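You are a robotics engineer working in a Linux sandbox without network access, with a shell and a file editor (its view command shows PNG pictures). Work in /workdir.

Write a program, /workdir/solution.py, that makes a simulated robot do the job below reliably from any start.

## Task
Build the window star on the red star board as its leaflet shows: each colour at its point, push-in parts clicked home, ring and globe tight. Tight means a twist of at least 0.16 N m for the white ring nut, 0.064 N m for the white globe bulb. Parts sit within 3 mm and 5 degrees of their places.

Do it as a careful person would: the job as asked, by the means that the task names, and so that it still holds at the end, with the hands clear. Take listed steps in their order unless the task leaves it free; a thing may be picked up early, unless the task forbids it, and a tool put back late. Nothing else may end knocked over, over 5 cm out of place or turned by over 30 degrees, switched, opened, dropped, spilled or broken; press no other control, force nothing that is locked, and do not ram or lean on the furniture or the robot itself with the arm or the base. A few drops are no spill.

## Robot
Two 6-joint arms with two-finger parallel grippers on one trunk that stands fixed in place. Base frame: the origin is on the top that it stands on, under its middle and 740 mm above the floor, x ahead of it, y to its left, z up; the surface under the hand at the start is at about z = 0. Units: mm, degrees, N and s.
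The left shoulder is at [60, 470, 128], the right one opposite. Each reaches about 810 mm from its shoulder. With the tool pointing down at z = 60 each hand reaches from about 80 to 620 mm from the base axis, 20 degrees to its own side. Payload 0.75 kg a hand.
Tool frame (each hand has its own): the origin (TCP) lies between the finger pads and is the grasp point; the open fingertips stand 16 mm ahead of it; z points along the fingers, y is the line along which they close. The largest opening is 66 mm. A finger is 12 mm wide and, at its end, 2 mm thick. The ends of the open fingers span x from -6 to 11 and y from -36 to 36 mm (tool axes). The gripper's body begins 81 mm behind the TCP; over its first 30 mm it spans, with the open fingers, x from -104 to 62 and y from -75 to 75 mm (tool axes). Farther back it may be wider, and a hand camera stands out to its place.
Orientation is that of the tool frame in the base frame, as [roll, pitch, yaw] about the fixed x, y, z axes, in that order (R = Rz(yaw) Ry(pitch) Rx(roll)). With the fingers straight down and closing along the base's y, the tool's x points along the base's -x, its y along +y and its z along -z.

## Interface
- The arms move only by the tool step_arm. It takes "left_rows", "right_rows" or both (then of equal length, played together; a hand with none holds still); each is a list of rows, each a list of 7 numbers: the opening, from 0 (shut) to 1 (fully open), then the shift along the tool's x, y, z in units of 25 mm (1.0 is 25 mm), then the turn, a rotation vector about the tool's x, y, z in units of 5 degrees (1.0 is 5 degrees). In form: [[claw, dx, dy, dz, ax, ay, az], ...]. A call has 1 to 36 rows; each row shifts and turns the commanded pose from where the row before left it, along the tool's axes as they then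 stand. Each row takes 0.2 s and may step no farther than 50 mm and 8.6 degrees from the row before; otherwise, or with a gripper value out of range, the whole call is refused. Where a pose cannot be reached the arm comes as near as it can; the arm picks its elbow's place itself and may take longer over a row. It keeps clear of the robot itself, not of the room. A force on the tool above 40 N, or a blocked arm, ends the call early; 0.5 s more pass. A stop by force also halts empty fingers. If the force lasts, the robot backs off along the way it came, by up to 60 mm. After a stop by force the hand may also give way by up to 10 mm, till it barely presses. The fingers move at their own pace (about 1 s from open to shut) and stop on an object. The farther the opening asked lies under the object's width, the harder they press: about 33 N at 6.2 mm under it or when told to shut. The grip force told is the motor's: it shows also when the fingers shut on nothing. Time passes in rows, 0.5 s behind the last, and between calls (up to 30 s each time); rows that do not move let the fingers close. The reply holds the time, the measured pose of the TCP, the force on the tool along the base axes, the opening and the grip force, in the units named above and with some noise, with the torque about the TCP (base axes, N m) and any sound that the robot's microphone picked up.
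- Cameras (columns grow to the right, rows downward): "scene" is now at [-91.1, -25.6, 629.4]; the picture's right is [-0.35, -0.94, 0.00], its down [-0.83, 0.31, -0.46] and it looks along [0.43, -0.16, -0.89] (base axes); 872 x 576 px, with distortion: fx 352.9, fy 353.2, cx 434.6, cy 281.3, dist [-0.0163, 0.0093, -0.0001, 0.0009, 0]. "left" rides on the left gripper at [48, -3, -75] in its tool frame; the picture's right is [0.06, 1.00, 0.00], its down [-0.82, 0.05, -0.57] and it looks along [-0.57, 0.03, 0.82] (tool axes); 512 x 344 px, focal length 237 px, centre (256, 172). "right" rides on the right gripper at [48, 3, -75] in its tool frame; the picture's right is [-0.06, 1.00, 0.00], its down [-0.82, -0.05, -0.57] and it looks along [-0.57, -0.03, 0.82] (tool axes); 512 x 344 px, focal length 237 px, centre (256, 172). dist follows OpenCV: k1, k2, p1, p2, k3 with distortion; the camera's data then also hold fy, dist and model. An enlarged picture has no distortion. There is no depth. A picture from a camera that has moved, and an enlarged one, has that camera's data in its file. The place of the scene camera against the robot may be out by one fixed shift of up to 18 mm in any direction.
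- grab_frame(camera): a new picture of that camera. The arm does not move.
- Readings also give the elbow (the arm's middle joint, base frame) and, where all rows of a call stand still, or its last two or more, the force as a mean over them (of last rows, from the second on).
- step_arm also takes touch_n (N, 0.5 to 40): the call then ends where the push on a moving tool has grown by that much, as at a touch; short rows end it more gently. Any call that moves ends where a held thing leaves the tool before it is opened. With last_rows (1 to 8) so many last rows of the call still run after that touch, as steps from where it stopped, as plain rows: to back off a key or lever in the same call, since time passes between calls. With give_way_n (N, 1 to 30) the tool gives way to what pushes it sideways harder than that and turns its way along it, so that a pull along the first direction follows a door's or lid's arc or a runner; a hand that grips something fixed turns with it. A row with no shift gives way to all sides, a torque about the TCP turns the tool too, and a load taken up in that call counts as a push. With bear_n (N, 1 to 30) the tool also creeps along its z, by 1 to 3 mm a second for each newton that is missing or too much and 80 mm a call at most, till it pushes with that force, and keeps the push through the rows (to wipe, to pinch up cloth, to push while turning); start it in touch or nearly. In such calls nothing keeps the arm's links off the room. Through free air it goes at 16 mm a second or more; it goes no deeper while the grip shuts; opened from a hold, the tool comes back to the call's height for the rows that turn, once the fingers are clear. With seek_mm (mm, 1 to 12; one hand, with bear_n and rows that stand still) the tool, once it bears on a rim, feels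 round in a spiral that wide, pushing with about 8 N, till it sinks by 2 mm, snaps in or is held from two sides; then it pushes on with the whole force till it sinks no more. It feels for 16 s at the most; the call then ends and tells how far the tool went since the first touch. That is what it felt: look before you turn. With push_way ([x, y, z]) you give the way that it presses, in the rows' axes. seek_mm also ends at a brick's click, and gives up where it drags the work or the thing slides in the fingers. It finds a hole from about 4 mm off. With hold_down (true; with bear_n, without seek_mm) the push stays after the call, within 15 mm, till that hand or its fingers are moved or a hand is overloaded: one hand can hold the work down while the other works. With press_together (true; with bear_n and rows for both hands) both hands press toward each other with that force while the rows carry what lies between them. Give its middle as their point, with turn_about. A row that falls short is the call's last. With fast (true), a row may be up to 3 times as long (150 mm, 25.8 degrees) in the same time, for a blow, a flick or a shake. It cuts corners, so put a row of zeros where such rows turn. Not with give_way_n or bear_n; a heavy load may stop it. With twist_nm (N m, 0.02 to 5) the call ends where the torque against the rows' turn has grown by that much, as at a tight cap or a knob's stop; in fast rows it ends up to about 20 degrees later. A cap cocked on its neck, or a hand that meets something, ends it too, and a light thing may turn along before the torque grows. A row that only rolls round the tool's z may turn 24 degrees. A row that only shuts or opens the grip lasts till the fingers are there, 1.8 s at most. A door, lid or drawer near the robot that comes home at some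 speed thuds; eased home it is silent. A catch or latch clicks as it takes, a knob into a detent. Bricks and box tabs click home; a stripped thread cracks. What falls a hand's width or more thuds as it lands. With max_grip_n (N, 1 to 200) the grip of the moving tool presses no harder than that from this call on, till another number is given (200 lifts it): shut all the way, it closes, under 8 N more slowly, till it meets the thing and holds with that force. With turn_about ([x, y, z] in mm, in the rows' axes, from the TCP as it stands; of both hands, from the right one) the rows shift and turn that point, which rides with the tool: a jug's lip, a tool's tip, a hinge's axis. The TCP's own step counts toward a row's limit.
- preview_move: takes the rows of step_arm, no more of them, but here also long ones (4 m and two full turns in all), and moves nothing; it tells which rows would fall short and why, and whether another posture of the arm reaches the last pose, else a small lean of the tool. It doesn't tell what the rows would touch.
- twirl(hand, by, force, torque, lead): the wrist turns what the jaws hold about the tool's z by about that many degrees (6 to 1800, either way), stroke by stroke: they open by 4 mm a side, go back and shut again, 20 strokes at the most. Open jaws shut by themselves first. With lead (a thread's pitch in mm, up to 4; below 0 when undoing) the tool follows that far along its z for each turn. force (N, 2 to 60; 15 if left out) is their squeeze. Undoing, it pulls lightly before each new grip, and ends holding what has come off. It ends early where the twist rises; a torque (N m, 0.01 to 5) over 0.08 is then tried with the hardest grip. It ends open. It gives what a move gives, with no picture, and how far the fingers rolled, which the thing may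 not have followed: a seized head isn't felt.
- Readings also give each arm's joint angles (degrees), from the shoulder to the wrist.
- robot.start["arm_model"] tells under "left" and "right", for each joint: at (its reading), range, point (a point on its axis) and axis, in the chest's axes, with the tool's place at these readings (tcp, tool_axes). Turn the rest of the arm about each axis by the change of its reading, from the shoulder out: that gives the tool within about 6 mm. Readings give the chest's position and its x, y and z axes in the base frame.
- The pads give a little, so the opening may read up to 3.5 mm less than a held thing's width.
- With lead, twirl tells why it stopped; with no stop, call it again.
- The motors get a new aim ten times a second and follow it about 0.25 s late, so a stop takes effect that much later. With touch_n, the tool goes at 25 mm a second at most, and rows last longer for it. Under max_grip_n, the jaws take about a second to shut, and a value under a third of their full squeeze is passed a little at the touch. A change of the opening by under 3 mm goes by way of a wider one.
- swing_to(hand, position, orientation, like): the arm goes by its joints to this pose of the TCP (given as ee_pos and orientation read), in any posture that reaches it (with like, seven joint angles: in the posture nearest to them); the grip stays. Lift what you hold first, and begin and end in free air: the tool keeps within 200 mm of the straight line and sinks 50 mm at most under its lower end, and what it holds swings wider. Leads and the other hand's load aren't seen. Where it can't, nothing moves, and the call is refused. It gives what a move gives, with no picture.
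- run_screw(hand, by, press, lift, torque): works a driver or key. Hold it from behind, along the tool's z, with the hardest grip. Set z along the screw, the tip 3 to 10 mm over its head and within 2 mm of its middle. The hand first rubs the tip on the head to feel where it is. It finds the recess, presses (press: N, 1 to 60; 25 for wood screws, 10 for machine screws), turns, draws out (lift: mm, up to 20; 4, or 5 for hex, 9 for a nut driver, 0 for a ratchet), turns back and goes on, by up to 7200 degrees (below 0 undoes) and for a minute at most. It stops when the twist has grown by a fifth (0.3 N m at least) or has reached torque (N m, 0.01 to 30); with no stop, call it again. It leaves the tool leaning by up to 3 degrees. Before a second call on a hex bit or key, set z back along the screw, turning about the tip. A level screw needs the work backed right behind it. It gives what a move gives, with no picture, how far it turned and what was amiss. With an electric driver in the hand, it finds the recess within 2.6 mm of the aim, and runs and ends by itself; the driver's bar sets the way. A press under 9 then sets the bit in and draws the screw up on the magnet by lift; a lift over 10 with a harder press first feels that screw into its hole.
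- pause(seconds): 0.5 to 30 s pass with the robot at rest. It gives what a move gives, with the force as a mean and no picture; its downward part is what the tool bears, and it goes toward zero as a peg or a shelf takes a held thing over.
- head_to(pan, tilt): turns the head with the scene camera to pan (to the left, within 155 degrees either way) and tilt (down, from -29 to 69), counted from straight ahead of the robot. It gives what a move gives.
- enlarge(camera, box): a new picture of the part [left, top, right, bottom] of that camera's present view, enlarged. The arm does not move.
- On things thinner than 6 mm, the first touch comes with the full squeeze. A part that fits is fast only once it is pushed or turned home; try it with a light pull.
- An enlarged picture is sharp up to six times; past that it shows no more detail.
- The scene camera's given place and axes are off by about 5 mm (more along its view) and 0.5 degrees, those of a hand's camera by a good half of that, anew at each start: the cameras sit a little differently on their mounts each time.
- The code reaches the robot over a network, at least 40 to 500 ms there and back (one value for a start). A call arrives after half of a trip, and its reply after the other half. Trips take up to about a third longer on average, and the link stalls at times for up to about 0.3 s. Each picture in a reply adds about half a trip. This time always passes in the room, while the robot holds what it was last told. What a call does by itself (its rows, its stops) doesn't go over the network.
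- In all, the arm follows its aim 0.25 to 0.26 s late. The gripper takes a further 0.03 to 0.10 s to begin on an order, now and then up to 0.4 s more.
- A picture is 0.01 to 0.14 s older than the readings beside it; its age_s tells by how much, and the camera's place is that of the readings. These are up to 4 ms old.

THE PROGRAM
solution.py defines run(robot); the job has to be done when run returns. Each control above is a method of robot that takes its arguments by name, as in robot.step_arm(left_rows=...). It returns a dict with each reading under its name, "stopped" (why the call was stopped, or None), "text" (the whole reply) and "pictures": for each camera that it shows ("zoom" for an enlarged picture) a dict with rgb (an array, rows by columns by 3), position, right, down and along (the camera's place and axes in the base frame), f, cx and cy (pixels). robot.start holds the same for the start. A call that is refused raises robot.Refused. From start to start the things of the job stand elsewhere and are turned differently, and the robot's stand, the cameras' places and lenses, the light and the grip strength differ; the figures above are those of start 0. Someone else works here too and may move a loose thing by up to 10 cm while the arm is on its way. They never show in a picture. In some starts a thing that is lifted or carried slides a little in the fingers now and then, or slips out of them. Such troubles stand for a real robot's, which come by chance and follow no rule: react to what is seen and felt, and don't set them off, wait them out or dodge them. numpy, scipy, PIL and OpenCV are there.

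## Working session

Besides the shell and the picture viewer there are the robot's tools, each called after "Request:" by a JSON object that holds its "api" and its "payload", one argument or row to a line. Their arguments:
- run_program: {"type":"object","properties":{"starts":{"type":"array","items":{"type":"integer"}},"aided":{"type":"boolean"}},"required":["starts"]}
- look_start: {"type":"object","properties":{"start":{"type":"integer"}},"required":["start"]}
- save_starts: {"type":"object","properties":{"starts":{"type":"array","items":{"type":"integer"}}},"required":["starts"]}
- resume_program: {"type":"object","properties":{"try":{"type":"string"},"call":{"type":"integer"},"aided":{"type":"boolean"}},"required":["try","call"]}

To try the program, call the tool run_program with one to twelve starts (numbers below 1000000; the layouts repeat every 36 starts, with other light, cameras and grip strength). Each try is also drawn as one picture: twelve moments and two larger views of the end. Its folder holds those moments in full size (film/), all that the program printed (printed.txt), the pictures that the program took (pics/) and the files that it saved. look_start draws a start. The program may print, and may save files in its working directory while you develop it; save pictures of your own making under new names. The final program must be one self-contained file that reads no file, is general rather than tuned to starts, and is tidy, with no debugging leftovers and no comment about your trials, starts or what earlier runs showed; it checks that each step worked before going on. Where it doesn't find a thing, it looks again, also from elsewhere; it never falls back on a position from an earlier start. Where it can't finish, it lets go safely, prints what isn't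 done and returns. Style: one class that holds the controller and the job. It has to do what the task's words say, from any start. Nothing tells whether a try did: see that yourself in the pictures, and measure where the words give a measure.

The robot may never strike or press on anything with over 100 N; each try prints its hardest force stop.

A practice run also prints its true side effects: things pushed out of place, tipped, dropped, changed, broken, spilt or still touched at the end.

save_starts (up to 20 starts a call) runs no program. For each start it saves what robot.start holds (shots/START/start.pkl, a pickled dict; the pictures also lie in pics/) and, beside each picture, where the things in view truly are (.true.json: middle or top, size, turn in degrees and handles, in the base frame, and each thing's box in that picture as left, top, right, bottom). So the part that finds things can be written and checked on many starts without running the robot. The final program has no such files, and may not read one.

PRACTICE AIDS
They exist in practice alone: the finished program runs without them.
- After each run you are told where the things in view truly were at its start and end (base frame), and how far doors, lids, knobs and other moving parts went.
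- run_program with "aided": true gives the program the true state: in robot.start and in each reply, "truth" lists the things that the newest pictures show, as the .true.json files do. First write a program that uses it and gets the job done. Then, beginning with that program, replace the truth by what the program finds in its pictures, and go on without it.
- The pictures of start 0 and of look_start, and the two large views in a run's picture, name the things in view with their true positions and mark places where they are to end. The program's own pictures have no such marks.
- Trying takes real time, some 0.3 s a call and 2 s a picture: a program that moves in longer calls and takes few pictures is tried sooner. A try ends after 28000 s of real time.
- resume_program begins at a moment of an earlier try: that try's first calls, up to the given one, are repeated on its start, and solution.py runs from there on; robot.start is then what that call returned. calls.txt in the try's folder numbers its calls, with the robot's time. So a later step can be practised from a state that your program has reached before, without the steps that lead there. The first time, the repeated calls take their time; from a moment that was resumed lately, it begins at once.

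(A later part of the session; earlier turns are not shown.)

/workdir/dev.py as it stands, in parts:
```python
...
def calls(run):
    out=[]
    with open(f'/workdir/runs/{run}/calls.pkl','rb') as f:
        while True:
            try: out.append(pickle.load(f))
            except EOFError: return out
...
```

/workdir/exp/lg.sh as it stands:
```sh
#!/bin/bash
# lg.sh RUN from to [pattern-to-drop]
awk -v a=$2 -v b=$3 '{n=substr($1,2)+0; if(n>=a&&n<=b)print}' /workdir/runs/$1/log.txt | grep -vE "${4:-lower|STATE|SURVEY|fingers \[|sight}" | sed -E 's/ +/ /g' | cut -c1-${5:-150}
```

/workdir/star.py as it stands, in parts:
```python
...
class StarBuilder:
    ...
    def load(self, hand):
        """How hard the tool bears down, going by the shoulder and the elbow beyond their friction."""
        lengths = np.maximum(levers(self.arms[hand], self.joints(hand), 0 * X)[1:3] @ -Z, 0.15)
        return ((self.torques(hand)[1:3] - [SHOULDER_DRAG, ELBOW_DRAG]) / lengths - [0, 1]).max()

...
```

Request:
{"api": "run_program", "payload": {
  "starts": [120,121,122,123,124,125,126,127,128,129,130,131]
}}

```text
start 120: the program ran to its end; ended at 1153 s after 859 calls; force stops 0; side effects: none; picture: runs/037_start120/film.png
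truly, at the start (base frame, mm): gold star middle [401.0, 236.0, 19.0], turned -90.0 degrees; silver reflector cup middle [227.0, -523.0, 13.0], turned 22.0 degrees; silver reflector cup middle [322.0, -509.0, 18.0], turned -67.0 degrees; silver reflector cup middle [177.0, -307.0, 7.0], turned 10.0 degrees; silver reflector cup middle [208.0, -446.0, 7.0], turned -118.0 degrees; silver reflector cup middle [450.0, -253.0, 18.0], turned -108.0 degrees; glass fuse middle [244.0, 148.0, 14.0], turned -46.0 degrees; white lamp holder middle [216.0, -368.0, 25.0], turned -116.0 degrees; white ring nut middle [379.0, -407.0, 17.0], turned -5.0 degrees; white globe bulb middle [363.0, -326.0, 41.0], turned 5.0 degrees; green lamp sleeve middle [184.0, 41.0, 20.0], turned -3.0 degrees; yellow push-in bulb middle [233.0, -204.0, 18.0], turned 153.0 degrees; green lamp sleeve middle [337.0, -255.0, 31.0], turned 9.0 degrees; red push-in bulb middle [427.0, -341.0, 38.0], turned -100.0 degrees; green lamp sleeve middle [184.0, -132.0, 20.0], turned -16.0 degrees; blue push-in bulb middle [456.0, -481.0, 38.0], turned -97.0 degrees
truly, at the end (base frame, mm): gold star middle [377.0, -75.0, 45.0], turned -20.0 degrees; silver reflector cup middle [395.0, -153.0, 48.0], turned -35.0 degrees; silver reflector cup middle [316.0, -42.0, 48.0], turned 87.0 degrees; silver reflector cup middle [396.0, -17.0, 48.0], turned -74.0 degrees; silver reflector cup middle [314.0, -125.0, 48.0], turned -95.0 degrees; silver reflector cup middle [444.0, -86.0, 48.0], turned -134.0 degrees; white lamp holder middle [373.0, -85.0, 48.0], turned -111.0 degrees; white ring nut middle [373.0, -85.0, 59.0], turned 128.0 degrees; white globe bulb middle [373.0, -85.0, 87.0], turned 148.0 degrees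; green lamp sleeve middle [397.0, -17.0, 43.0], turned -27.0 degrees; yellow push-in bulb middle [445.0, -86.0, 78.0], turned -115.0 degrees; green lamp sleeve middle [445.0, -86.0, 43.0], turned 7.0 degrees; red push-in bulb middle [397.0, -17.0, 78.0], turned -5.0 degrees; green lamp sleeve middle [316.0, -41.0, 43.0], turned -29.0 degrees; blue push-in bulb middle [316.0, -41.0, 78.0], turned -39.0 degrees; green lamp sleeve middle [394.0, -154.0, 43.0], turned 124.0 degrees

start 121: the program ran to its end; ended at 1192 s after 835 calls; force stops 0; side effects: none; picture: runs/037_start121/film.png
truly, at the start (base frame, mm): gold star middle [404.0, 210.0, 19.0], turned -90.0 degrees; silver reflector cup middle [284.0, -245.0, 18.0], turned -176.0 degrees; silver reflector cup middle [335.0, -329.0, 18.0], turned -90.0 degrees; silver reflector cup middle [360.0, -447.0, 18.0], turned 89.0 degrees; silver reflector cup middle [273.0, -371.0, 18.0], turned -35.0 degrees; silver reflector cup middle [203.0, -287.0, 7.0], turned -57.0 degrees; glass fuse middle [252.0, -81.0, 14.0], turned 83.0 degrees; white lamp holder middle [328.0, -504.0, 36.0], turned 152.0 degrees; white ring nut middle [403.0, -343.0, 17.0], turned -94.0 degrees; white globe bulb middle [301.0, -568.0, 30.0], turned 108.0 degrees; green lamp sleeve middle [264.0, -312.0, 31.0], turned 26.0 degrees; yellow push-in bulb middle [454.0, -534.0, 38.0], turned 83.0 degrees; green lamp sleeve middle [202.0, -176.0, 20.0], turned -89.0 degrees; red push-in bulb middle [242.0, -233.0, 20.0], turned 94.0 degrees; green lamp sleeve middle [409.0, -263.0, 31.0], turned -170.0 degrees; blue push-in bulb middle [394.0, -546.0, 27.0], turned 132.0 degrees
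truly, at the end (base frame, mm): gold star middle [377.0, -96.0, 45.0], turned -163.0 degrees; silver reflector cup middle [445.0, -85.0, 48.0], turned -178.0 degrees; silver reflector cup middle [396.0, -17.0, 48.0], turned -45.0 degrees; silver reflector cup middle [394.0, -153.0, 48.0], turned -175.0 degrees; silver reflector cup middle [314.0, -126.0, 48.0], turned -24.0 degrees; silver reflector cup middle [315.0, -42.0, 48.0], turned 38.0 degrees; white lamp holder middle [373.0, -85.0, 48.0], turned 175.0 degrees; white ring nut middle [373.0, -85.0, 59.0], turned -75.0 degrees; white globe bulb middle [373.0, -85.0, 87.0], turned 123.0 degrees; green lamp sleeve middle [315.0, -41.0, 43.0], turned 50.0 degrees; yellow push-in bulb middle [445.0, -86.0, 78.0], turned 157.0 degrees; green lamp sleeve middle [396.0, -16.0, 43.0], turned -101.0 degrees; red push-in bulb middle [396.0, -16.0, 78.0], turned 78.0 degrees; green lamp sleeve middle [445.0, -86.0, 43.0], turned -158.0 degrees; blue push-in bulb middle [315.0, -41.0, 78.0], turned -157.0 degrees; green lamp sleeve middle [314.0, -126.0, 43.0], turned -138.0 degrees

start 122: the program ran to its end; ended at 1299 s after 869 calls; force stops 0; side effects: none; picture: runs/037_start122/film.png
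truly, at the start (base frame, mm): gold star middle [404.0, 210.0, 19.0], turned -90.0 degrees; silver reflector cup middle [347.0, -550.0, 12.0], turned -61.0 degrees; silver reflector cup middle [318.0, -416.0, 18.0], turned 86.0 degrees; silver reflector cup middle [275.0, -361.0, 18.0], turned -89.0 degrees; silver reflector cup middle [216.0, -339.0, 7.0], turned 25.0 degrees; silver reflector cup middle [375.0, -246.0, 18.0], turned 24.0 degrees; glass fuse middle [189.0, 71.0, 3.0], turned 40.0 degrees; white lamp holder middle [195.0, -437.0, 25.0], turned -31.0 degrees; white ring nut middle [251.0, -546.0, 13.0], turned -35.0 degrees; white globe bulb middle [446.0, -318.0, 41.0], turned 66.0 degrees; green lamp sleeve middle [217.0, -161.0, 20.0], turned -69.0 degrees; yellow push-in bulb middle [509.0, -247.0, 38.0], turned 64.0 degrees; green lamp sleeve middle [175.0, -289.0, 20.0], turned -74.0 degrees; red push-in bulb middle [212.0, -262.0, 27.0], turned -172.0 degrees; green lamp sleeve middle [213.0, -27.0, 20.0], turned -40.0 degrees; blue push-in bulb middle [194.0, -204.0, 27.0], turned 69.0 degrees
truly, at the end (base frame, mm): gold star middle [376.0, -96.0, 45.0], turned -164.0 degrees; silver reflector cup middle [395.0, -153.0, 48.0], turned -37.0 degrees; silver reflector cup middle [314.0, -126.0, 48.0], turned 108.0 degrees; silver reflector cup middle [397.0, -17.0, 48.0], turned -68.0 degrees; silver reflector cup middle [316.0, -41.0, 48.0], turned 144.0 degrees; silver reflector cup middle [445.0, -86.0, 48.0], turned -11.0 degrees; white lamp holder middle [373.0, -85.0, 48.0], turned 84.0 degrees; white ring nut middle [373.0, -85.0, 59.0], turned -29.0 degrees; white globe bulb middle [373.0, -85.0, 87.0], turned -104.0 degrees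; green lamp sleeve middle [315.0, -42.0, 43.0], turned -70.0 degrees; yellow push-in bulb middle [445.0, -86.0, 78.0], turned 88.0 degrees; green lamp sleeve middle [314.0, -126.0, 43.0], turned -62.0 degrees; red push-in bulb middle [396.0, -17.0, 78.0], turned -169.0 degrees; green lamp sleeve middle [396.0, -17.0, 43.0], turned -64.0 degrees; blue push-in bulb middle [315.0, -42.0, 78.0], turned 66.0 degrees; green lamp sleeve middle [394.0, -154.0, 43.0], turned 115.0 degrees

start 123: the program ran to its end; ended at 1075 s after 839 calls; force stops 0; side effects: none; picture: runs/037_start123/film.png
truly, at the start (base frame, mm): gold star middle [404.0, 210.0, 19.0], turned -90.0 degrees; silver reflector cup middle [309.0, -263.0, 18.0], turned 19.0 degrees; silver reflector cup middle [217.0, -519.0, 7.0], turned -140.0 degrees; silver reflector cup middle [206.0, -171.0, 7.0], turned -22.0 degrees; silver reflector cup middle [244.0, -436.0, 18.0], turned 136.0 degrees; silver reflector cup middle [322.0, -325.0, 18.0], turned -147.0 degrees; glass fuse middle [240.0, 145.0, 14.0], turned -143.0 degrees; white lamp holder middle [424.0, -415.0, 36.0], turned 158.0 degrees; white ring nut middle [395.0, -287.0, 17.0], turned -12.0 degrees; white globe bulb middle [347.0, -563.0, 30.0], turned -64.0 degrees; green lamp sleeve middle [191.0, -358.0, 20.0], turned 21.0 degrees; yellow push-in bulb middle [343.0, -428.0, 38.0], turned 135.0 degrees; green lamp sleeve middle [252.0, -246.0, 31.0], turned -78.0 degrees; red push-in bulb middle [454.0, -283.0, 38.0], turned 28.0 degrees; green lamp sleeve middle [181.0, -408.0, 20.0], turned 45.0 degrees; blue push-in bulb middle [230.0, -364.0, 27.0], turned -159.0 degrees
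truly, at the end (base frame, mm): gold star middle [378.0, -75.0, 45.0], turned -19.0 degrees; silver reflector cup middle [445.0, -86.0, 48.0], turned 149.0 degrees; silver reflector cup middle [395.0, -154.0, 48.0], turned -33.0 degrees; silver reflector cup middle [397.0, -16.0, 48.0], turned 1.0 degrees; silver reflector cup middle [314.0, -125.0, 48.0], turned 160.0 degrees; silver reflector cup middle [316.0, -41.0, 48.0], turned -28.0 degrees; white lamp holder middle [373.0, -85.0, 48.0], turned -121.0 degrees; white ring nut middle [373.0, -85.0, 59.0], turned -7.0 degrees; white globe bulb middle [373.0, -85.0, 87.0], turned -53.0 degrees; green lamp sleeve middle [316.0, -41.0, 43.0], turned 81.0 degrees; yellow push-in bulb middle [445.0, -86.0, 78.0], turned 174.0 degrees; green lamp sleeve middle [445.0, -86.0, 43.0], turned -66.0 degrees; red push-in bulb middle [397.0, -17.0, 78.0], turned 52.0 degrees; green lamp sleeve middle [394.0, -154.0, 43.0], turned 116.0 degrees; blue push-in bulb middle [316.0, -41.0, 78.0], turned -123.0 degrees; green lamp sleeve middle [397.0, -17.0, 43.0], turned -157.0 degrees

start 124: the program ran to its end; ended at 1040 s after 784 calls; force stops 0; side effects: none; picture: runs/037_start124/film.png
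truly, at the start (base frame, mm): gold star middle [371.0, 189.0, 19.0], turned 0.0 degrees; silver reflector cup middle [404.0, -244.0, 18.0], turned -111.0 degrees; silver reflector cup middle [403.0, -308.0, 18.0], turned 52.0 degrees; silver reflector cup middle [253.0, -510.0, 18.0], turned -1.0 degrees; silver reflector cup middle [337.0, -256.0, 18.0], turned 124.0 degrees; silver reflector cup middle [386.0, -555.0, 7.0], turned 162.0 degrees; glass fuse middle [194.0, 13.0, 3.0], turned 62.0 degrees; white lamp holder middle [311.0, -525.0, 36.0], turned -17.0 degrees; white ring nut middle [151.0, -128.0, 6.0], turned -144.0 degrees; white globe bulb middle [196.0, -494.0, 30.0], turned 164.0 degrees; green lamp sleeve middle [197.0, -294.0, 20.0], turned -128.0 degrees; yellow push-in bulb middle [362.0, -364.0, 38.0], turned 153.0 degrees; green lamp sleeve middle [462.0, -325.0, 31.0], turned -134.0 degrees; red push-in bulb middle [469.0, -373.0, 38.0], turned 168.0 degrees; green lamp sleeve middle [452.0, -419.0, 31.0], turned 20.0 degrees; blue push-in bulb middle [467.0, -511.0, 38.0], turned 11.0 degrees
truly, at the end (base frame, mm): gold star middle [364.0, -78.0, 45.0], turned 52.0 degrees; silver reflector cup middle [445.0, -87.0, 48.0], turned -146.0 degrees; silver reflector cup middle [316.0, -42.0, 48.0], turned 175.0 degrees; silver reflector cup middle [314.0, -127.0, 48.0], turned 45.0 degrees; silver reflector cup middle [396.0, -17.0, 48.0], turned 157.0 degrees; silver reflector cup middle [394.0, -154.0, 48.0], turned -163.0 degrees; white lamp holder middle [373.0, -85.0, 48.0], turned 50.0 degrees; white ring nut middle [373.0, -85.0, 59.0], turned 173.0 degrees; white globe bulb middle [373.0, -85.0, 87.0], turned -114.0 degrees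; green lamp sleeve middle [396.0, -17.0, 43.0], turned -154.0 degrees; yellow push-in bulb middle [445.0, -86.0, 78.0], turned 176.0 degrees; green lamp sleeve middle [445.0, -86.0, 43.0], turned -64.0 degrees; red push-in bulb middle [396.0, -17.0, 78.0], turned -132.0 degrees; green lamp sleeve middle [315.0, -42.0, 43.0], turned 20.0 degrees; blue push-in bulb middle [315.0, -42.0, 78.0], turned 64.0 degrees; green lamp sleeve middle [314.0, -126.0, 43.0], turned -69.0 degrees

start 125: the program ran to its end; ended at 1044 s after 817 calls; force stops 0; side effects: none; picture: runs/037_start125/film.png
truly, at the start (base frame, mm): gold star middle [404.0, 210.0, 19.0], turned -90.0 degrees; silver reflector cup middle [324.0, -283.0, 18.0], turned -173.0 degrees; silver reflector cup middle [449.0, -575.0, 7.0], turned -85.0 degrees; silver reflector cup middle [268.0, -425.0, 18.0], turned -83.0 degrees; silver reflector cup middle [387.0, -575.0, 7.0], turned 83.0 degrees; silver reflector cup middle [447.0, -263.0, 18.0], turned -148.0 degrees; glass fuse middle [186.0, -52.0, 3.0], turned -54.0 degrees; white lamp holder middle [213.0, -162.0, 25.0], turned 9.0 degrees; white ring nut middle [431.0, -352.0, 17.0], turned 5.0 degrees; white globe bulb middle [222.0, -529.0, 30.0], turned -160.0 degrees; green lamp sleeve middle [224.0, 49.0, 20.0], turned -93.0 degrees; yellow push-in bulb middle [395.0, -507.0, 38.0], turned -99.0 degrees; green lamp sleeve middle [199.0, -396.0, 20.0], turned -179.0 degrees; red push-in bulb middle [187.0, -296.0, 27.0], turned 145.0 degrees; green lamp sleeve middle [251.0, -326.0, 31.0], turned -5.0 degrees; blue push-in bulb middle [398.0, -416.0, 38.0], turned -7.0 degrees
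truly, at the end (base frame, mm): gold star middle [376.0, -97.0, 45.0], turned -163.0 degrees; silver reflector cup middle [397.0, -17.0, 48.0], turned -140.0 degrees; silver reflector cup middle [314.0, -126.0, 48.0], turned -109.0 degrees; silver reflector cup middle [316.0, -42.0, 48.0], turned 49.0 degrees; silver reflector cup middle [394.0, -153.0, 48.0], turned 114.0 degrees; silver reflector cup middle [445.0, -86.0, 48.0], turned -173.0 degrees; white lamp holder middle [373.0, -85.0, 48.0], turned -7.0 degrees; white ring nut middle [373.0, -85.0, 59.0], turned 3.0 degrees; white globe bulb middle [373.0, -85.0, 87.0], turned -137.0 degrees; green lamp sleeve middle [445.0, -86.0, 43.0], turned -131.0 degrees; yellow push-in bulb middle [445.0, -86.0, 78.0], turned -90.0 degrees; green lamp sleeve middle [394.0, -154.0, 43.0], turned 156.0 degrees; red push-in bulb middle [396.0, -17.0, 78.0], turned 106.0 degrees; green lamp sleeve middle [396.0, -17.0, 43.0], turned 22.0 degrees; blue push-in bulb middle [315.0, -42.0, 78.0], turned 41.0 degrees; green lamp sleeve middle [315.0, -42.0, 43.0], turned 168.0 degrees

start 126: the program ran to its end; ended at 1327 s after 860 calls; force stops 0; side effects: none; picture: runs/037_start126/film.png
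truly, at the start (base frame, mm): gold star middle [369.0, 244.0, 19.0], turned -108.0 degrees; silver reflector cup middle [227.0, -257.0, 13.0], turned 74.0 degrees; silver reflector cup middle [434.0, -443.0, 18.0], turned -57.0 degrees; silver reflector cup middle [198.0, -479.0, 7.0], turned 92.0 degrees; silver reflector cup middle [191.0, -410.0, 7.0], turned 124.0 degrees; silver reflector cup middle [215.0, -90.0, 7.0], turned -1.0 degrees; glass fuse middle [190.0, 33.0, 3.0], turned -74.0 degrees; white lamp holder middle [267.0, -379.0, 36.0], turned 31.0 degrees; white ring nut middle [404.0, -280.0, 17.0], turned 96.0 degrees; white globe bulb middle [317.0, -247.0, 41.0], turned -49.0 degrees; green lamp sleeve middle [219.0, -38.0, 20.0], turned 178.0 degrees; yellow push-in bulb middle [407.0, -544.0, 27.0], turned -171.0 degrees; green lamp sleeve middle [200.0, -137.0, 10.0], turned 76.0 degrees; red push-in bulb middle [357.0, -363.0, 38.0], turned -97.0 degrees; green lamp sleeve middle [177.0, -334.0, 20.0], turned -166.0 degrees; blue push-in bulb middle [293.0, -524.0, 38.0], turned 92.0 degrees
truly, at the end (base frame, mm): gold star middle [376.0, -75.0, 45.0], turned -19.0 degrees; silver reflector cup middle [313.0, -126.0, 48.0], turned 98.0 degrees; silver reflector cup middle [396.0, -17.0, 48.0], turned -8.0 degrees; silver reflector cup middle [394.0, -153.0, 48.0], turned -161.0 degrees; silver reflector cup middle [315.0, -42.0, 48.0], turned 65.0 degrees; silver reflector cup middle [445.0, -86.0, 48.0], turned -25.0 degrees; white lamp holder middle [373.0, -85.0, 48.0], turned 51.0 degrees; white ring nut middle [373.0, -85.0, 59.0], turned 89.0 degrees; white globe bulb middle [373.0, -85.0, 87.0], turned 143.0 degrees; green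 lamp sleeve middle [445.0, -86.0, 43.0], turned 142.0 degrees; yellow push-in bulb middle [445.0, -86.0, 78.0], turned -111.0 degrees; green lamp sleeve middle [394.0, -154.0, 43.0], turned 108.0 degrees; red push-in bulb middle [396.0, -17.0, 78.0], turned -72.0 degrees; green lamp sleeve middle [396.0, -17.0, 43.0], turned 49.0 degrees; blue push-in bulb middle [315.0, -42.0, 78.0], turned 164.0 degrees; green lamp sleeve middle [314.0, -126.0, 43.0], turned -173.0 degrees

start 127: the program ran to its end; ended at 1249 s after 882 calls; force stops 0; side effects: none; picture: runs/037_start127/film.png
truly, at the start (base frame, mm): gold star middle [404.0, 210.0, 19.0], turned -90.0 degrees; silver reflector cup middle [434.0, -361.0, 18.0], turned 176.0 degrees; silver reflector cup middle [197.0, -456.0, 7.0], turned -8.0 degrees; silver reflector cup middle [264.0, -487.0, 18.0], turned -95.0 degrees; silver reflector cup middle [329.0, -393.0, 18.0], turned 93.0 degrees; silver reflector cup middle [214.0, -143.0, 7.0], turned 25.0 degrees; glass fuse middle [166.0, -61.0, 3.0], turned 3.0 degrees; white lamp holder middle [413.0, -259.0, 36.0], turned 159.0 degrees; white ring nut middle [494.0, -531.0, 17.0], turned -69.0 degrees; white globe bulb middle [401.0, -544.0, 30.0], turned 42.0 degrees; green lamp sleeve middle [240.0, -252.0, 31.0], turned 44.0 degrees; yellow push-in bulb middle [441.0, -275.0, 20.0], turned -52.0 degrees; green lamp sleeve middle [196.0, -39.0, 10.0], turned 106.0 degrees; red push-in bulb middle [383.0, -433.0, 38.0], turned -9.0 degrees; green lamp sleeve middle [335.0, -520.0, 31.0], turned 71.0 degrees; blue push-in bulb middle [241.0, -577.0, 9.0], turned 67.0 degrees
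truly, at the end (base frame, mm): gold star middle [376.0, -75.0, 45.0], turned -20.0 degrees; silver reflector cup middle [397.0, -16.0, 48.0], turned -124.0 degrees; silver reflector cup middle [394.0, -153.0, 48.0], turned -54.0 degrees; silver reflector cup middle [314.0, -127.0, 48.0], turned -46.0 degrees; silver reflector cup middle [315.0, -42.0, 48.0], turned 60.0 degrees; silver reflector cup middle [445.0, -87.0, 48.0], turned 1.0 degrees; white lamp holder middle [373.0, -85.0, 48.0], turned 179.0 degrees; white ring nut middle [373.0, -85.0, 59.0], turned -99.0 degrees; white globe bulb middle [373.0, -85.0, 87.0], turned 77.0 degrees; green lamp sleeve middle [445.0, -86.0, 43.0], turned 34.0 degrees; yellow push-in bulb middle [445.0, -86.0, 78.0], turned 172.0 degrees; green lamp sleeve middle [394.0, -154.0, 43.0], turned -30.0 degrees; red push-in bulb middle [396.0, -17.0, 78.0], turned 38.0 degrees; green lamp sleeve middle [314.0, -126.0, 43.0], turned 129.0 degrees; blue push-in bulb middle [315.0, -42.0, 78.0], turned -41.0 degrees; green lamp sleeve middle [315.0, -42.0, 43.0], turned 37.0 degrees

start 128: the program ran to its end; ended at 1214 s after 897 calls; force stops 0; side effects: none; picture: runs/037_start128/film.png
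truly, at the start (base frame, mm): gold star middle [404.0, 210.0, 19.0], turned -90.0 degrees; silver reflector cup middle [230.0, -119.0, 14.0], turned -116.0 degrees; silver reflector cup middle [194.0, -357.0, 7.0], turned -174.0 degrees; silver reflector cup middle [280.0, -545.0, 14.0], turned 36.0 degrees; silver reflector cup middle [508.0, -519.0, 18.0], turned 158.0 degrees; silver reflector cup middle [393.0, -320.0, 18.0], turned 100.0 degrees; glass fuse middle [262.0, -248.0, 14.0], turned -26.0 degrees; white lamp holder middle [262.0, -466.0, 36.0], turned 124.0 degrees; white ring nut middle [334.0, -472.0, 17.0], turned -135.0 degrees; white globe bulb middle [195.0, -461.0, 30.0], turned -144.0 degrees; green lamp sleeve middle [451.0, -302.0, 31.0], turned -9.0 degrees; yellow push-in bulb middle [419.0, -557.0, 27.0], turned 116.0 degrees; green lamp sleeve middle [221.0, -223.0, 20.0], turned -1.0 degrees; red push-in bulb middle [532.0, -421.0, 23.0], turned 77.0 degrees; green lamp sleeve middle [173.0, -87.0, 20.0], turned -35.0 degrees; blue push-in bulb middle [265.0, -310.0, 38.0], turned 95.0 degrees
truly, at the end (base frame, mm): gold star middle [377.0, -75.0, 45.0], turned -19.0 degrees; silver reflector cup middle [445.0, -86.0, 48.0], turned 62.0 degrees; silver reflector cup middle [316.0, -42.0, 48.0], turned 90.0 degrees; silver reflector cup middle [394.0, -154.0, 48.0], turned 57.0 degrees; silver reflector cup middle [314.0, -126.0, 48.0], turned 49.0 degrees; silver reflector cup middle [397.0, -17.0, 48.0], turned 145.0 degrees; white lamp holder middle [373.0, -85.0, 48.0], turned 169.0 degrees; white ring nut middle [373.0, -85.0, 59.0], turned -119.0 degrees; white globe bulb middle [373.0, -85.0, 87.0], turned -123.0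 degrees; green lamp sleeve middle [394.0, -154.0, 43.0], turned 12.0 degrees; yellow push-in bulb middle [445.0, -86.0, 78.0], turned -172.0 degrees; green lamp sleeve middle [315.0, -42.0, 43.0], turned -15.0 degrees; red push-in bulb middle [396.0, -17.0, 78.0], turned 35.0 degrees; green lamp sleeve middle [396.0, -17.0, 43.0], turned -48.0 degrees; blue push-in bulb middle [315.0, -42.0, 78.0], turned 106.0 degrees; green lamp sleeve middle [314.0, -126.0, 43.0], turned -36.0 degrees

start 129: the program ran to its end; ended at 1240 s after 907 calls; force stops 0; side effects: none; picture: runs/037_start129/film.png
truly, at the start (base frame, mm): gold star middle [331.0, 201.0, 19.0], turned -26.0 degrees; silver reflector cup middle [360.0, -417.0, 18.0], turned 85.0 degrees; silver reflector cup middle [181.0, -189.0, 7.0], turned -97.0 degrees; silver reflector cup middle [454.0, -548.0, 13.0], turned 171.0 degrees; silver reflector cup middle [393.0, -287.0, 18.0], turned -104.0 degrees; silver reflector cup middle [321.0, -324.0, 18.0], turned -65.0 degrees; glass fuse middle [238.0, -10.0, 14.0], turned -29.0 degrees; white lamp holder middle [444.0, -612.0, 17.0], turned -86.0 degrees; white ring nut middle [425.0, -403.0, 17.0], turned 74.0 degrees; white globe bulb middle [405.0, -475.0, 41.0], turned -90.0 degrees; green lamp sleeve middle [259.0, -530.0, 31.0], turned 25.0 degrees; yellow push-in bulb middle [219.0, -459.0, 12.0], turned 77.0 degrees; green lamp sleeve middle [444.0, -256.0, 31.0], turned 144.0 degrees; red push-in bulb middle [295.0, -383.0, 38.0], turned -175.0 degrees; green lamp sleeve middle [319.0, -577.0, 20.0], turned -95.0 degrees; blue push-in bulb middle [456.0, -495.0, 38.0], turned -65.0 degrees
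truly, at the end (base frame, mm): gold star middle [364.0, -80.0, 45.0], turned 53.0 degrees; silver reflector cup middle [315.0, -127.0, 48.0], turned 145.0 degrees; silver reflector cup middle [396.0, -17.0, 48.0], turned 63.0 degrees; silver reflector cup middle [395.0, -154.0, 48.0], turned -176.0 degrees; silver reflector cup middle [446.0, -86.0, 48.0], turned -128.0 degrees; silver reflector cup middle [316.0, -43.0, 48.0], turned -16.0 degrees; white lamp holder middle [373.0, -86.0, 48.0], turned -59.0 degrees; white ring nut middle [373.0, -86.0, 59.0], turned 51.0 degrees; white globe bulb middle [373.0, -86.0, 87.0], turned 174.0 degrees; green lamp sleeve middle [315.0, -43.0, 43.0], turned 96.0 degrees; yellow push-in bulb middle [445.0, -86.0, 78.0], turned 174.0 degrees; green lamp sleeve middle [445.0, -86.0, 43.0], turned 154.0 degrees; red push-in bulb middle [395.0, -17.0, 78.0], turned -138.0 degrees; green lamp sleeve middle [314.0, -128.0, 43.0], turned -81.0 degrees; blue push-in bulb middle [315.0, -43.0, 78.0], turned 20.0 degrees; green lamp sleeve middle [395.0, -154.0, 43.0], turned -50.0 degrees

start 130: the program ran to its end; ended at 1355 s after 922 calls; force stops 0; side effects: none; picture: runs/037_start130/film.png
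truly, at the start (base frame, mm): gold star middle [360.0, 213.0, 19.0], turned 180.0 degrees; silver reflector cup middle [211.0, -248.0, 7.0], turned -56.0 degrees; silver reflector cup middle [486.0, -562.0, 7.0], turned -38.0 degrees; silver reflector cup middle [263.0, -572.0, 7.0], turned 154.0 degrees; silver reflector cup middle [401.0, -298.0, 18.0], turned -68.0 degrees; silver reflector cup middle [308.0, -261.0, 18.0], turned 50.0 degrees; glass fuse middle [440.0, 58.0, 14.0], turned -18.0 degrees; white lamp holder middle [259.0, -451.0, 36.0], turned -64.0 degrees; white ring nut middle [180.0, -145.0, 6.0], turned 38.0 degrees; white globe bulb middle [333.0, -466.0, 41.0], turned 91.0 degrees; green lamp sleeve middle [174.0, -66.0, 20.0], turned 166.0 degrees; yellow push-in bulb middle [360.0, -404.0, 38.0], turned -91.0 degrees; green lamp sleeve middle [192.0, -460.0, 20.0], turned -78.0 degrees; red push-in bulb middle [407.0, -381.0, 38.0], turned 126.0 degrees; green lamp sleeve middle [415.0, -531.0, 31.0], turned 179.0 degrees; blue push-in bulb middle [220.0, -508.0, 27.0], turned -80.0 degrees
truly, at the end (base frame, mm): gold star middle [376.0, -75.0, 45.0], turned -19.0 degrees; silver reflector cup middle [315.0, -42.0, 48.0], turned 51.0 degrees; silver reflector cup middle [395.0, -153.0, 48.0], turned -14.0 degrees; silver reflector cup middle [315.0, -126.0, 48.0], turned 94.0 degrees; silver reflector cup middle [445.0, -86.0, 48.0], turned -93.0 degrees; silver reflector cup middle [396.0, -17.0, 48.0], turned 85.0 degrees; white lamp holder middle [373.0, -85.0, 48.0], turned -18.0 degrees; white ring nut middle [373.0, -85.0, 59.0], turned -18.0 degrees; white globe bulb middle [373.0, -85.0, 87.0], turned -20.0 degrees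; green lamp sleeve middle [445.0, -86.0, 43.0], turned 130.0 degrees; yellow push-in bulb middle [445.0, -86.0, 78.0], turned -93.0 degrees; green lamp sleeve middle [314.0, -127.0, 43.0], turned 161.0 degrees; red push-in bulb middle [396.0, -17.0, 78.0], turned 161.0 degrees; green lamp sleeve middle [315.0, -43.0, 43.0], turned -111.0 degrees; blue push-in bulb middle [315.0, -43.0, 78.0], turned -105.0 degrees; green lamp sleeve middle [395.0, -154.0, 43.0], turned -72.0 degrees

start 131: the program ran to its end; ended at 1119 s after 884 calls; force stops 0; side effects: none; picture: runs/037_start131/film.png
truly, at the start (base frame, mm): gold star middle [404.0, 210.0, 19.0], turned -90.0 degrees; silver reflector cup middle [185.0, -523.0, 7.0], turned -22.0 degrees; silver reflector cup middle [506.0, -555.0, 7.0], turned -31.0 degrees; silver reflector cup middle [416.0, -336.0, 18.0], turned -120.0 degrees; silver reflector cup middle [197.0, -378.0, 7.0], turned -117.0 degrees; silver reflector cup middle [457.0, -430.0, 18.0], turned 103.0 degrees; glass fuse middle [242.0, 189.0, 14.0], turned 37.0 degrees; white lamp holder middle [272.0, -569.0, 25.0], turned 19.0 degrees; white ring nut middle [275.0, -423.0, 17.0], turned -73.0 degrees; white globe bulb middle [302.0, -505.0, 41.0], turned 60.0 degrees; green lamp sleeve middle [177.0, -210.0, 20.0], turned -15.0 degrees; yellow push-in bulb middle [400.0, -565.0, 27.0], turned 75.0 degrees; green lamp sleeve middle [371.0, -523.0, 31.0], turned -166.0 degrees; red push-in bulb middle [240.0, -134.0, 38.0], turned -46.0 degrees; green lamp sleeve middle [219.0, -436.0, 20.0], turned 70.0 degrees; blue push-in bulb middle [334.0, -450.0, 38.0], turned -70.0 degrees
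truly, at the end (base frame, mm): gold star middle [377.0, -74.0, 45.0], turned -20.0 degrees; silver reflector cup middle [394.0, -153.0, 48.0], turned 110.0 degrees; silver reflector cup middle [315.0, -41.0, 48.0], turned 177.0 degrees; silver reflector cup middle [445.0, -86.0, 48.0], turned -148.0 degrees; silver reflector cup middle [315.0, -127.0, 48.0], turned -153.0 degrees; silver reflector cup middle [396.0, -17.0, 48.0], turned 178.0 degrees; white lamp holder middle [373.0, -85.0, 48.0], turned 0.0 degrees; white ring nut middle [373.0, -85.0, 59.0], turned -6.0 degrees; white globe bulb middle [373.0, -85.0, 87.0], turned -83.0 degrees; green lamp sleeve middle [397.0, -17.0, 43.0], turned -27.0 degrees; yellow push-in bulb middle [445.0, -86.0, 78.0], turned -94.0 degrees; green lamp sleeve middle [314.0, -126.0, 43.0], turned -94.0 degrees; red push-in bulb middle [397.0, -17.0, 78.0], turned -57.0 degrees; green lamp sleeve middle [394.0, -154.0, 43.0], turned 69.0 degrees; blue push-in bulb middle [316.0, -42.0, 78.0], turned -56.0 degrees; green lamp sleeve middle [445.0, -86.0, 43.0], turned 13.0 degrees
```

```bash
cd /workdir; python exp/sumlog.py 037 $(seq 120 131); grep -h "END" runs/037_start*/log.txt
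```

```text
120: END 1153s
121: END 1192s
122: @215 sleeve(0 t0/0/0) T:whereitwas @227 sleeve(0 t0/0/0) p1! | END 1299s
123: @91 sleeve(1 t0/15/15) T:whereitwas @103 sleeve(1 t0/15/15) p0! | @223 sleeve(11 t0/25/25) p11 p1! | @394 cup(2 t0/15/15) p21 p1 | END 1075s
124: END 1040s
125: @255 star(6 t0/25/25) T:dropped @287 star(7 t0/25/25) p0 | END 1044s
126: @510 cup(22 t142/19/35 >) @512 cup(2 t27/12/15) p1 | @544 orange(12 t0/55/31 >) @569 cup(4 t0/25/25) p1 | @746 purple(16 t81/9/4 >) @770 purple(8 t86/31/55) p-1! | END 1327s
127: @19 fuse(8 t90/0/0 >) @51 fuse(0 t90/0/0) p-1! | @238 sleeve(17 t96/6/6 >) @262 sleeve(12 t96/34/62) p1! | T:tobeseen @623 yellow(11 t86/24/62) p1! | @686 blue(18 t85/13/4 >) @711 blue(8 t86/31/55) p0! | END 1248s
128: @145 sleeve(0 t0/0/0) T:whereitwas @157 sleeve(0 t0/0/0) p1! | @255 star(9 t0/35/35) p25 p1 | @573 cup(3 t31/6/25) p24 p2 | @658 red(18 t76/14/4 >) @683 red(8 t86/31/55) p0! | @768 purple(1 t0/15/15) p1! <pop@797> again:purple <snap@807> | END 1214s
129: @14 fuse(5 t90/0/0 >) @50 fuse(0 t90/0/0) p1! | @75 holder(22 t98/17/12 >) @99 holder(10 t98/36/62) p0! | @300 star(7 t0/25/25) p7 p1 | @630 cup(3 t24/1/25) p20 p0 | END 1240s
130: @214 sleeve(20 t0/35/35 >) @237 sleeve(0 t0/0/0) p2! | @266 sleeve(21 t96/14/14 >) @290 sleeve(14 t96/34/62) p1! | @786 purple(14 t88/2/4 >) @810 purple(8 t86/31/55) p0! | END 1354s
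131: @623 yellow(4 t0/25/25) p2! <pop@653> again:yellow <snap@665> | END 1119s
[859 1153s] END {} {'snap': 12}
[835 1192s] END {} {'snap': 12}
[869 1299s] END {} {'snap': 12}
[839 1075s] END {} {'snap': 12}
[784 1040s] END {} {'snap': 12}
[817 1044s] END {} {'snap': 12}
[860 1327s] END {} {'snap': 12}
[882 1248s] END {} {'snap': 12}
[897 1214s] END {} {'snap': 13, 'pop': 1}
[907 1240s] END {} {'snap': 12}
[922 1354s] END {} {'snap': 12}
[884 1119s] END {} {'snap': 13, 'pop': 1}
```

```bash
cd /workdir; exp/lg.sh 037_start128 785 810; echo; exp/lg.sh 037_start131 640 668; cat > exp/cl.py <<'EOF'
import sys,pickle,numpy as np
np.set_printoptions(precision=2,suppress=True,linewidth=200)
f=open(f'/workdir/runs/{sys.argv[1]}/calls.pkl','rb'); n=0
while True:
    try: name,k,r,_=pickle.load(f)
    except EOFError: break
    n+=1
    if int(sys.argv[2])<=n<=int(sys.argv[3]) and 'clock' in r:
        h='left' if 'left_rows' in k else 'right'
        rows=np.array(k.get(h+'_rows',[[0]*7]))
        print(n,name,len(rows),'op',round(rows[0,0]*66,1),'d',rows[:,1:4].sum(0)*25,'pos',r[h+'_ee_pos'],'ori',r[h+'_orientation'],'F',r[h+'_wrist_force'],'w',r[h+'_gripper_width'],r[h+'_finger_force'],r.get('heard') or '')
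EOF
python exp/cl.py 037_start128 792 799; python exp/cl.py 037_start131 648 655
```

```text
[789 1031s] push 0.0 [-0.06 0.46 12.17] 0.41 
[790 1032s] push 0.0 [ 0.47 -0.56 10.07] 1.64 
[791 1032s] push 0.0 [ 0.08 -0.96 7.76] 0.33 
[792 1033s] push 0.0 [-0.02 -1. 3.73] 0.25 
[793 1034s] push 0.0 [ 0.29 -0.6 1.83] 3.34 
[794 1035s] push 0.0 [ 0.29 -0.5 1.73] 5.0 
[795 1036s] > step_arm {'heard': 'snap'} 
[795 1036s] push 2.0 [-0.31 -0.99 1.02] 10.14 
[795 1036s] PRESSED purple 0 1.02 1
[797 1038s] > step_arm {'heard': 'pop'} 
[798 1040s] AGAIN purple 1
[805 1048s] last [ 0.01 -0.91 -0.37] 0.21
[807 1052s] > step_arm {'heard': 'snap'} 
[807 1052s] grip 14.9 [-0.08 -0.01 -1.7 -0.12 0.06 -0.02] 
[808 1053s] push 0.0 [-0.2 -0.2 -0. ] 6.96 
[809 1054s] push 2.0 [-0.16 -0.18 -0.08] 9.39 
[810 1054s] push 4.0 [-0.06 -0.18 -0.08] 12.2 

[644 807s] push 0.0 [-0.64 -0.73 11.92] 0.44 
[645 808s] push 0.0 [-0.44 -1.06 8.54] -0.18 
[646 809s] push 0.0 [ 0.05 -0.34 6.91] 0.82 
[647 810s] push 0.0 [ 0.17 -0.77 5.51] -0.02 
[648 810s] push 0.0 [-0.11 -0.17 3.59] 0.68 
[649 811s] push 0.0 [ 0. -0.57 2.2 ] 1.7 
[650 812s] push 0.0 [-0.04 -0.35 1.89] 4.37 
[651 813s] push 2.0 [-0.04 -0.26 1.69] 5.63 
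[652 813s] > step_arm {'heard': 'snap'} 
[652 813s] push 4.0 [-0.29 -0.29 1.5 ] 7.86 
[652 813s] PRESSED yellow 0 1.5 1
[653 814s] > step_arm {'heard': 'pop'} 
[654 820s] WEDGED 25.5 34.0
[656 822s] AGAIN yellow 1
[664 832s] grip 14.4 [-1.51 0.01 -2.34 -0. -0.24 -0.41] 
[665 833s] > step_arm {'heard': 'snap'} 
[665 833s] push 0.0 [ 0.29 -0.28 -1.08] 4.52 
[668 837s] PLAN red right 1.14 [ 247.53 -119.84 38. ] tilts 0 15 15 open 34 rest None merit 1.17 0
792 step_arm 1 op 0.0 d [-1.2   1.2   1.21] pos [399.5, -155.9, 79.7] ori [-179.1, 7.2, -132.6] F [-3.2, -2.5, 0.8] w 14.0 24.5 
793 step_arm 1 op 0.0 d [1.79 1.38 5.07] pos [399.8, -155.5, 77.8] ori [-179.1, 7.2, -132.6] F [-1.5, -1.2, 4.8] w 14.0 24.5 
794 step_arm 1 op 0.0 d [0.22 0.15 1.89] pos [399.8, -155.4, 77.7] ori [-179.1, 7.2, -132.7] F [-0.6, -1.1, 6.8] w 14.0 24.3 
795 step_arm 1 op 0.0 d [2.1  0.22 3.46] pos [399.2, -155.9, 77.0] ori [-179.1, 7.2, -132.7] F [-1.3, -0.1, 12.3] w 14.0 25.0 snap
796 step_arm 1 op 0.0 d [-0.27 -2.39 -5.59] pos [399.2, -155.8, 77.0] ori [-179.2, 7.2, -132.7] F [2.1, 1.5, 5.6] w 14.0 24.9 
797 step_arm 1 op 34.0 d [0. 0. 0.] pos [398.8, -155.8, 77.2] ori [-179.3, 7.1, -132.8] F [0.7, 0.5, 0.2] w 34.0 0.0 pop
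798 step_arm 4 op 34.0 d [-12.06  -2.41 -66.96] pos [398.9, -157.4, 129.0] ori [-179.1, 8.0, -132.7] F [-0.3, -0.3, -3.9] w 34.0 0.0 
799 step_arm 6 op 34.0 d [14.48  0.08 16.48] pos [394.7, -161.3, 124.9] ori [-179.4, 13.0, -133.3] F [0.4, 1.2, 3.1] w 34.0 0.2 
648 step_arm 1 op 0.0 d [0.53 1.   1.28] pos [440.9, -78.8, 84.1] ori [-177.1, 24.6, -129.6] F [-0.5, 0.4, 2.6] w 14.2 23.2 
649 step_arm 1 op 0.0 d [ 0.82 -0.75  1.74] pos [441.0, -79.2, 82.7] ori [-177.1, 24.6, -129.5] F [0.8, -0.4, 3.9] w 14.2 23.6 
650 step_arm 1 op 0.0 d [0.54 0.57 1.26] pos [440.9, -79.0, 82.4] ori [-177.1, 24.7, -129.5] F [1.0, -0.4, 7.1] w 14.2 23.2 
651 step_arm 1 op 0.0 d [4.48 0.34 4.13] pos [440.9, -78.9, 82.2] ori [-177.1, 24.7, -129.5] F [-0.5, -0.3, 8.3] w 14.2 23.6 
652 step_arm 1 op 0.0 d [4.42 0.15 4.04] pos [440.7, -78.9, 82.0] ori [-177.1, 24.6, -129.5] F [-3.9, -4.3, 9.4] w 14.3 23.5 snap
653 step_arm 1 op 0.0 d [ 1.5  -1.25 -1.6 ] pos [440.7, -78.9, 82.0] ori [-177.1, 24.6, -129.5] F [2.0, 4.1, 10.6] w 14.3 23.5 pop
654 step_arm 1 op 34.0 d [0. 0. 0.] pos [438.6, -82.1, 73.1] ori [-177.2, 23.3, -129.7] F [-0.5, 0.6, 4.8] w 25.5 0.2 
655 step_arm 1 op 22.5 d [0. 0. 0.] pos [438.0, -83.0, 70.7] ori [-177.1, 22.8, -129.6] F [1.8, 2.7, 3.7] w 19.2 0.1 
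```

```bash
cd /workdir; grep -c WEDGED runs/037_start*/log.txt | tr '\n' ' '; echo; grep -c WEDGED runs/033_start*/log.txt | tr '\n' ' '; echo; cat > exp/cl2.py <<'EOF'
import sys,pickle,re,glob,numpy as np
np.set_printoptions(precision=1,suppress=True,linewidth=200)
for run in sys.argv[1:]:
    out=[]
    for d in sorted(glob.glob(f'/workdir/runs/{run}_start*')):
        if d.endswith('115'): continue
        f=open(d+'/calls.pkl','rb'); C=[None]
        while True:
            try: C.append(pickle.load(f))
            except EOFError: break
        for l in open(d+'/log.txt'):
            m=re.match(r'\[(\d+) \d+s\] PRESSED (yellow|red|blue|orange|purple) \d+ (\S+) 1',l)
            if m:
                n=int(m.group(1)); h='left' if 'left_rows' in C[n][1] else 'right'
                k=n+1
                while C[k][1].get(h+'_rows',[[0]])[0][0]==0: k+=1
                p=lambda i:np.array(C[i][2][h+'_ee_pos'])
                out.append([float(m.group(3)),k-n-1,p(k-1)[2]-p(n)[2],np.linalg.norm((p(k-1)-p(n))[:2]),p(k)[2]-p(k-1)[2],np.linalg.norm((p(k)-p(k-1))[:2]),C[k][2][h+'_gripper_width']])
    o=np.array(out); print(run,len(o)); 
    for i,nm in enumerate(['height','eases','dz ease','dxy ease','dz open','dxy open','w']): print(nm,np.percentile(o[:,i],[0,5,25,50,75,95,100]))
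EOF
python exp/cl2.py 033 037; sed -n 60,125p src/c_kit.py
```

```text
runs/037_start120/log.txt:0 runs/037_start121/log.txt:1 runs/037_start122/log.txt:0 runs/037_start123/log.txt:0 runs/037_start124/log.txt:0 runs/037_start125/log.txt:0 runs/037_start126/log.txt:0 runs/037_start127/log.txt:0 runs/037_start128/log.txt:0 runs/037_start129/log.txt:0 runs/037_start130/log.txt:0 runs/037_start131/log.txt:1 
runs/033_start108/log.txt:0 runs/033_start109/log.txt:0 runs/033_start110/log.txt:0 runs/033_start111/log.txt:0 runs/033_start112/log.txt:0 runs/033_start113/log.txt:0 runs/033_start114/log.txt:0 runs/033_start115/log.txt:0 runs/033_start116/log.txt:0 runs/033_start117/log.txt:0 runs/033_start118/log.txt:0 runs/033_start119/log.txt:0 
033 55
height [-0.8 -0.4  0.4  0.8  1.1  1.6  1.8]
eases [1.  1.  1.  1.  1.  1.3 2. ]
dz ease [-1.  -0.6 -0.1  0.   0.   0.3  1.4]
dxy ease [0.  0.  0.1 0.1 0.2 0.6 1.4]
dz open [-1.6 -0.6  0.   0.1  0.5  1.   2.5]
dxy open [0.  0.1 0.3 0.7 1.4 2.2 2.8]
w [33.4 33.6 33.8 34.1 34.3 34.4 34.6]
037 60
height [-0.6 -0.3  0.2  0.6  1.1  1.7  2.2]
eases [1. 1. 1. 2. 2. 3. 3.]
dz ease [-1.4 -1.  -0.3 -0.1  0.   0.   0.1]
dxy ease [0.  0.  0.1 0.1 0.3 0.7 1.3]
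dz open [-9.7 -8.9 -6.3 -2.3  0.   0.2  0.4]
dxy open [0.  0.  0.4 0.8 2.6 5.  6.5]
w [25.5 33.5 33.8 34.  34.2 34.4 34.6]
        return pose_of(Z * (height + rise * sideways) - rotation @ pinch, rotation)

    return {"width": width, "opening": opening, "height": height, "pinch": np.array(pinch, float), "blind": blind,
            "grips": {tilt: [(spin, grip(tilt, spin)) for spin in range(0, 360, 12)] for tilt in tilts}}


HOLDS = {
    "fuse": holding(6.4, 22, 0, pinch=(2.8, 0, 13), tilts=(90, -90, 70, -70, 110, -110)),
    "holder": holding(28, 44, -5.5, 8, blind=(20, 4), tilts=TOP_TILTS),
    "sleeve": holding(16, 32, 1.5, 4, blind=(20, 4), tilts=TOP_TILTS),
    "star": holding(42, 58, 10),
    "nut": holding(44, 60, -1, pinch=(1, 0, 13)),
    "cup": holding(37, 52, 1),
    "globe": holding(40, 56, 10, pinch=(1, 0, 10), blind=(50, 15)),
    **dict.fromkeys(BULB_COLOURS, holding(15, 34, -5.8, -2, blind=(35, 4))),
}
# Holds that will only do for taking a part out of a tight corner.
BY_THE_ENDS = {"tilts": (90, -90), "roll": 90}
SPARE_HOLDS = {
    "fuse": [holding(32, 46, 0, pinch=(6.5, 0, 13), **BY_THE_ENDS),
             *(holding(6.4, 22, end, pinch=(3.7, 3, 13), tilts=(90, -90)) for end in (10, -10))],
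    "holder": [holding(38, 52, -18), holding(28, 42, 14, tilts=TOP_TILTS),
               holding(50, 66, 0, pinch=(3.7, 0, 9), **BY_THE_ENDS)],
    "sleeve": [holding(22, 36, -13), holding(16, 30, 12, tilts=TOP_TILTS),
               holding(40, 56, 0, pinch=(3.7, 0, 10), **BY_THE_ENDS)],
    "globe": [holding(40, 54, 10, pinch=(1, 0, 10))],
    **dict.fromkeys(BULB_COLOURS, [holding(19, 33, 5), holding(54, 66, 0, pinch=(3.7, 0, 11), **BY_THE_ENDS)]),
}


def mouth(*rings):
    """The top of a sleeve or of the holder, as circles of (radius, depth)."""
    return drawing([edge for radius, depth in rings for edge in ring(-Z * depth, radius, "any", 28)])


def place_for(kind, poses, entry, force, socket=None, twist=None, thread=0):
    """A place on the board: the part's poses there, how far it slides in, the push that this may take,
    the mouth that it goes into or over with its position, the twist that makes it tight and the length
    of its thread."""
    return {"kind": kind, "poses": poses, "entry": entry, "force": force, "socket": socket,
            "twist": twist, "thread": thread}


SLEEVE_MOUTHS = [(mouth((6.7, 0), (5.2, 0), (4.1, 1.1)), pin + Z * 63) for pin in PINS]
HOLDER_MOUTH = (mouth((12.5, 0), (7.9, 0), (6.7, 1.2)), Z * 73)
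# Pushes: to set a part down, to click it home, and to try once more on one that sits on its place.
LIGHT, FIRM, AGAIN = 5, 23, 13
PITCH = 2.0
STAR_STEP = place_for("star", [pose_of(Z * 37)], 36, LIGHT)
STEPS = [
    place_for("fuse", [axis_pose((-40, 0, 29.5), Y * way) for way in (1, -1)], 5, FIRM),
    place_for("holder", [pose_of(Z * 48)], 14, FIRM),
    *[place_for("sleeve", [pose_of(pin + Z * 43)], 12, FIRM) for pin in PINS],
    STAR_STEP,
    place_for("nut", [pose_of(Z * 65)], 14, LIGHT, HOLDER_MOUTH, 0.16, 6),
    *[place_for("cup", [pose_of(pin + Z * 48)], 22, LIGHT, socket) for pin, socket in zip(PINS, SLEEVE_MOUTHS)],
    *[place_for(colour, [pose_of(pin + Z * 78)], 12, FIRM, socket)
      for colour, pin, socket in zip(BULB_COLOURS, PINS, SLEEVE_MOUTHS)],
    place_for("globe", [pose_of(Z * 94)], 9, LIGHT, HOLDER_MOUTH, 0.064, 5),
]
# The places whose parts can be pushed on before the gold star covers them, and at the end.
LAYERS = (STEPS[:7], STEPS[-6:])
NAMES = {"fuse": "glass fuse", "holder": "white lamp holder", "sleeve": "green lamp sleeve", "star": "gold star",
         "nut": "white ring nut", "cup": "silver reflector cup", "globe": "white globe bulb",
         **{colour: f"{colour} bulb" for colour in BULB_COLOURS}}
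# Where the head camera looks for parts, and where a part may be put down for a new grip.
```

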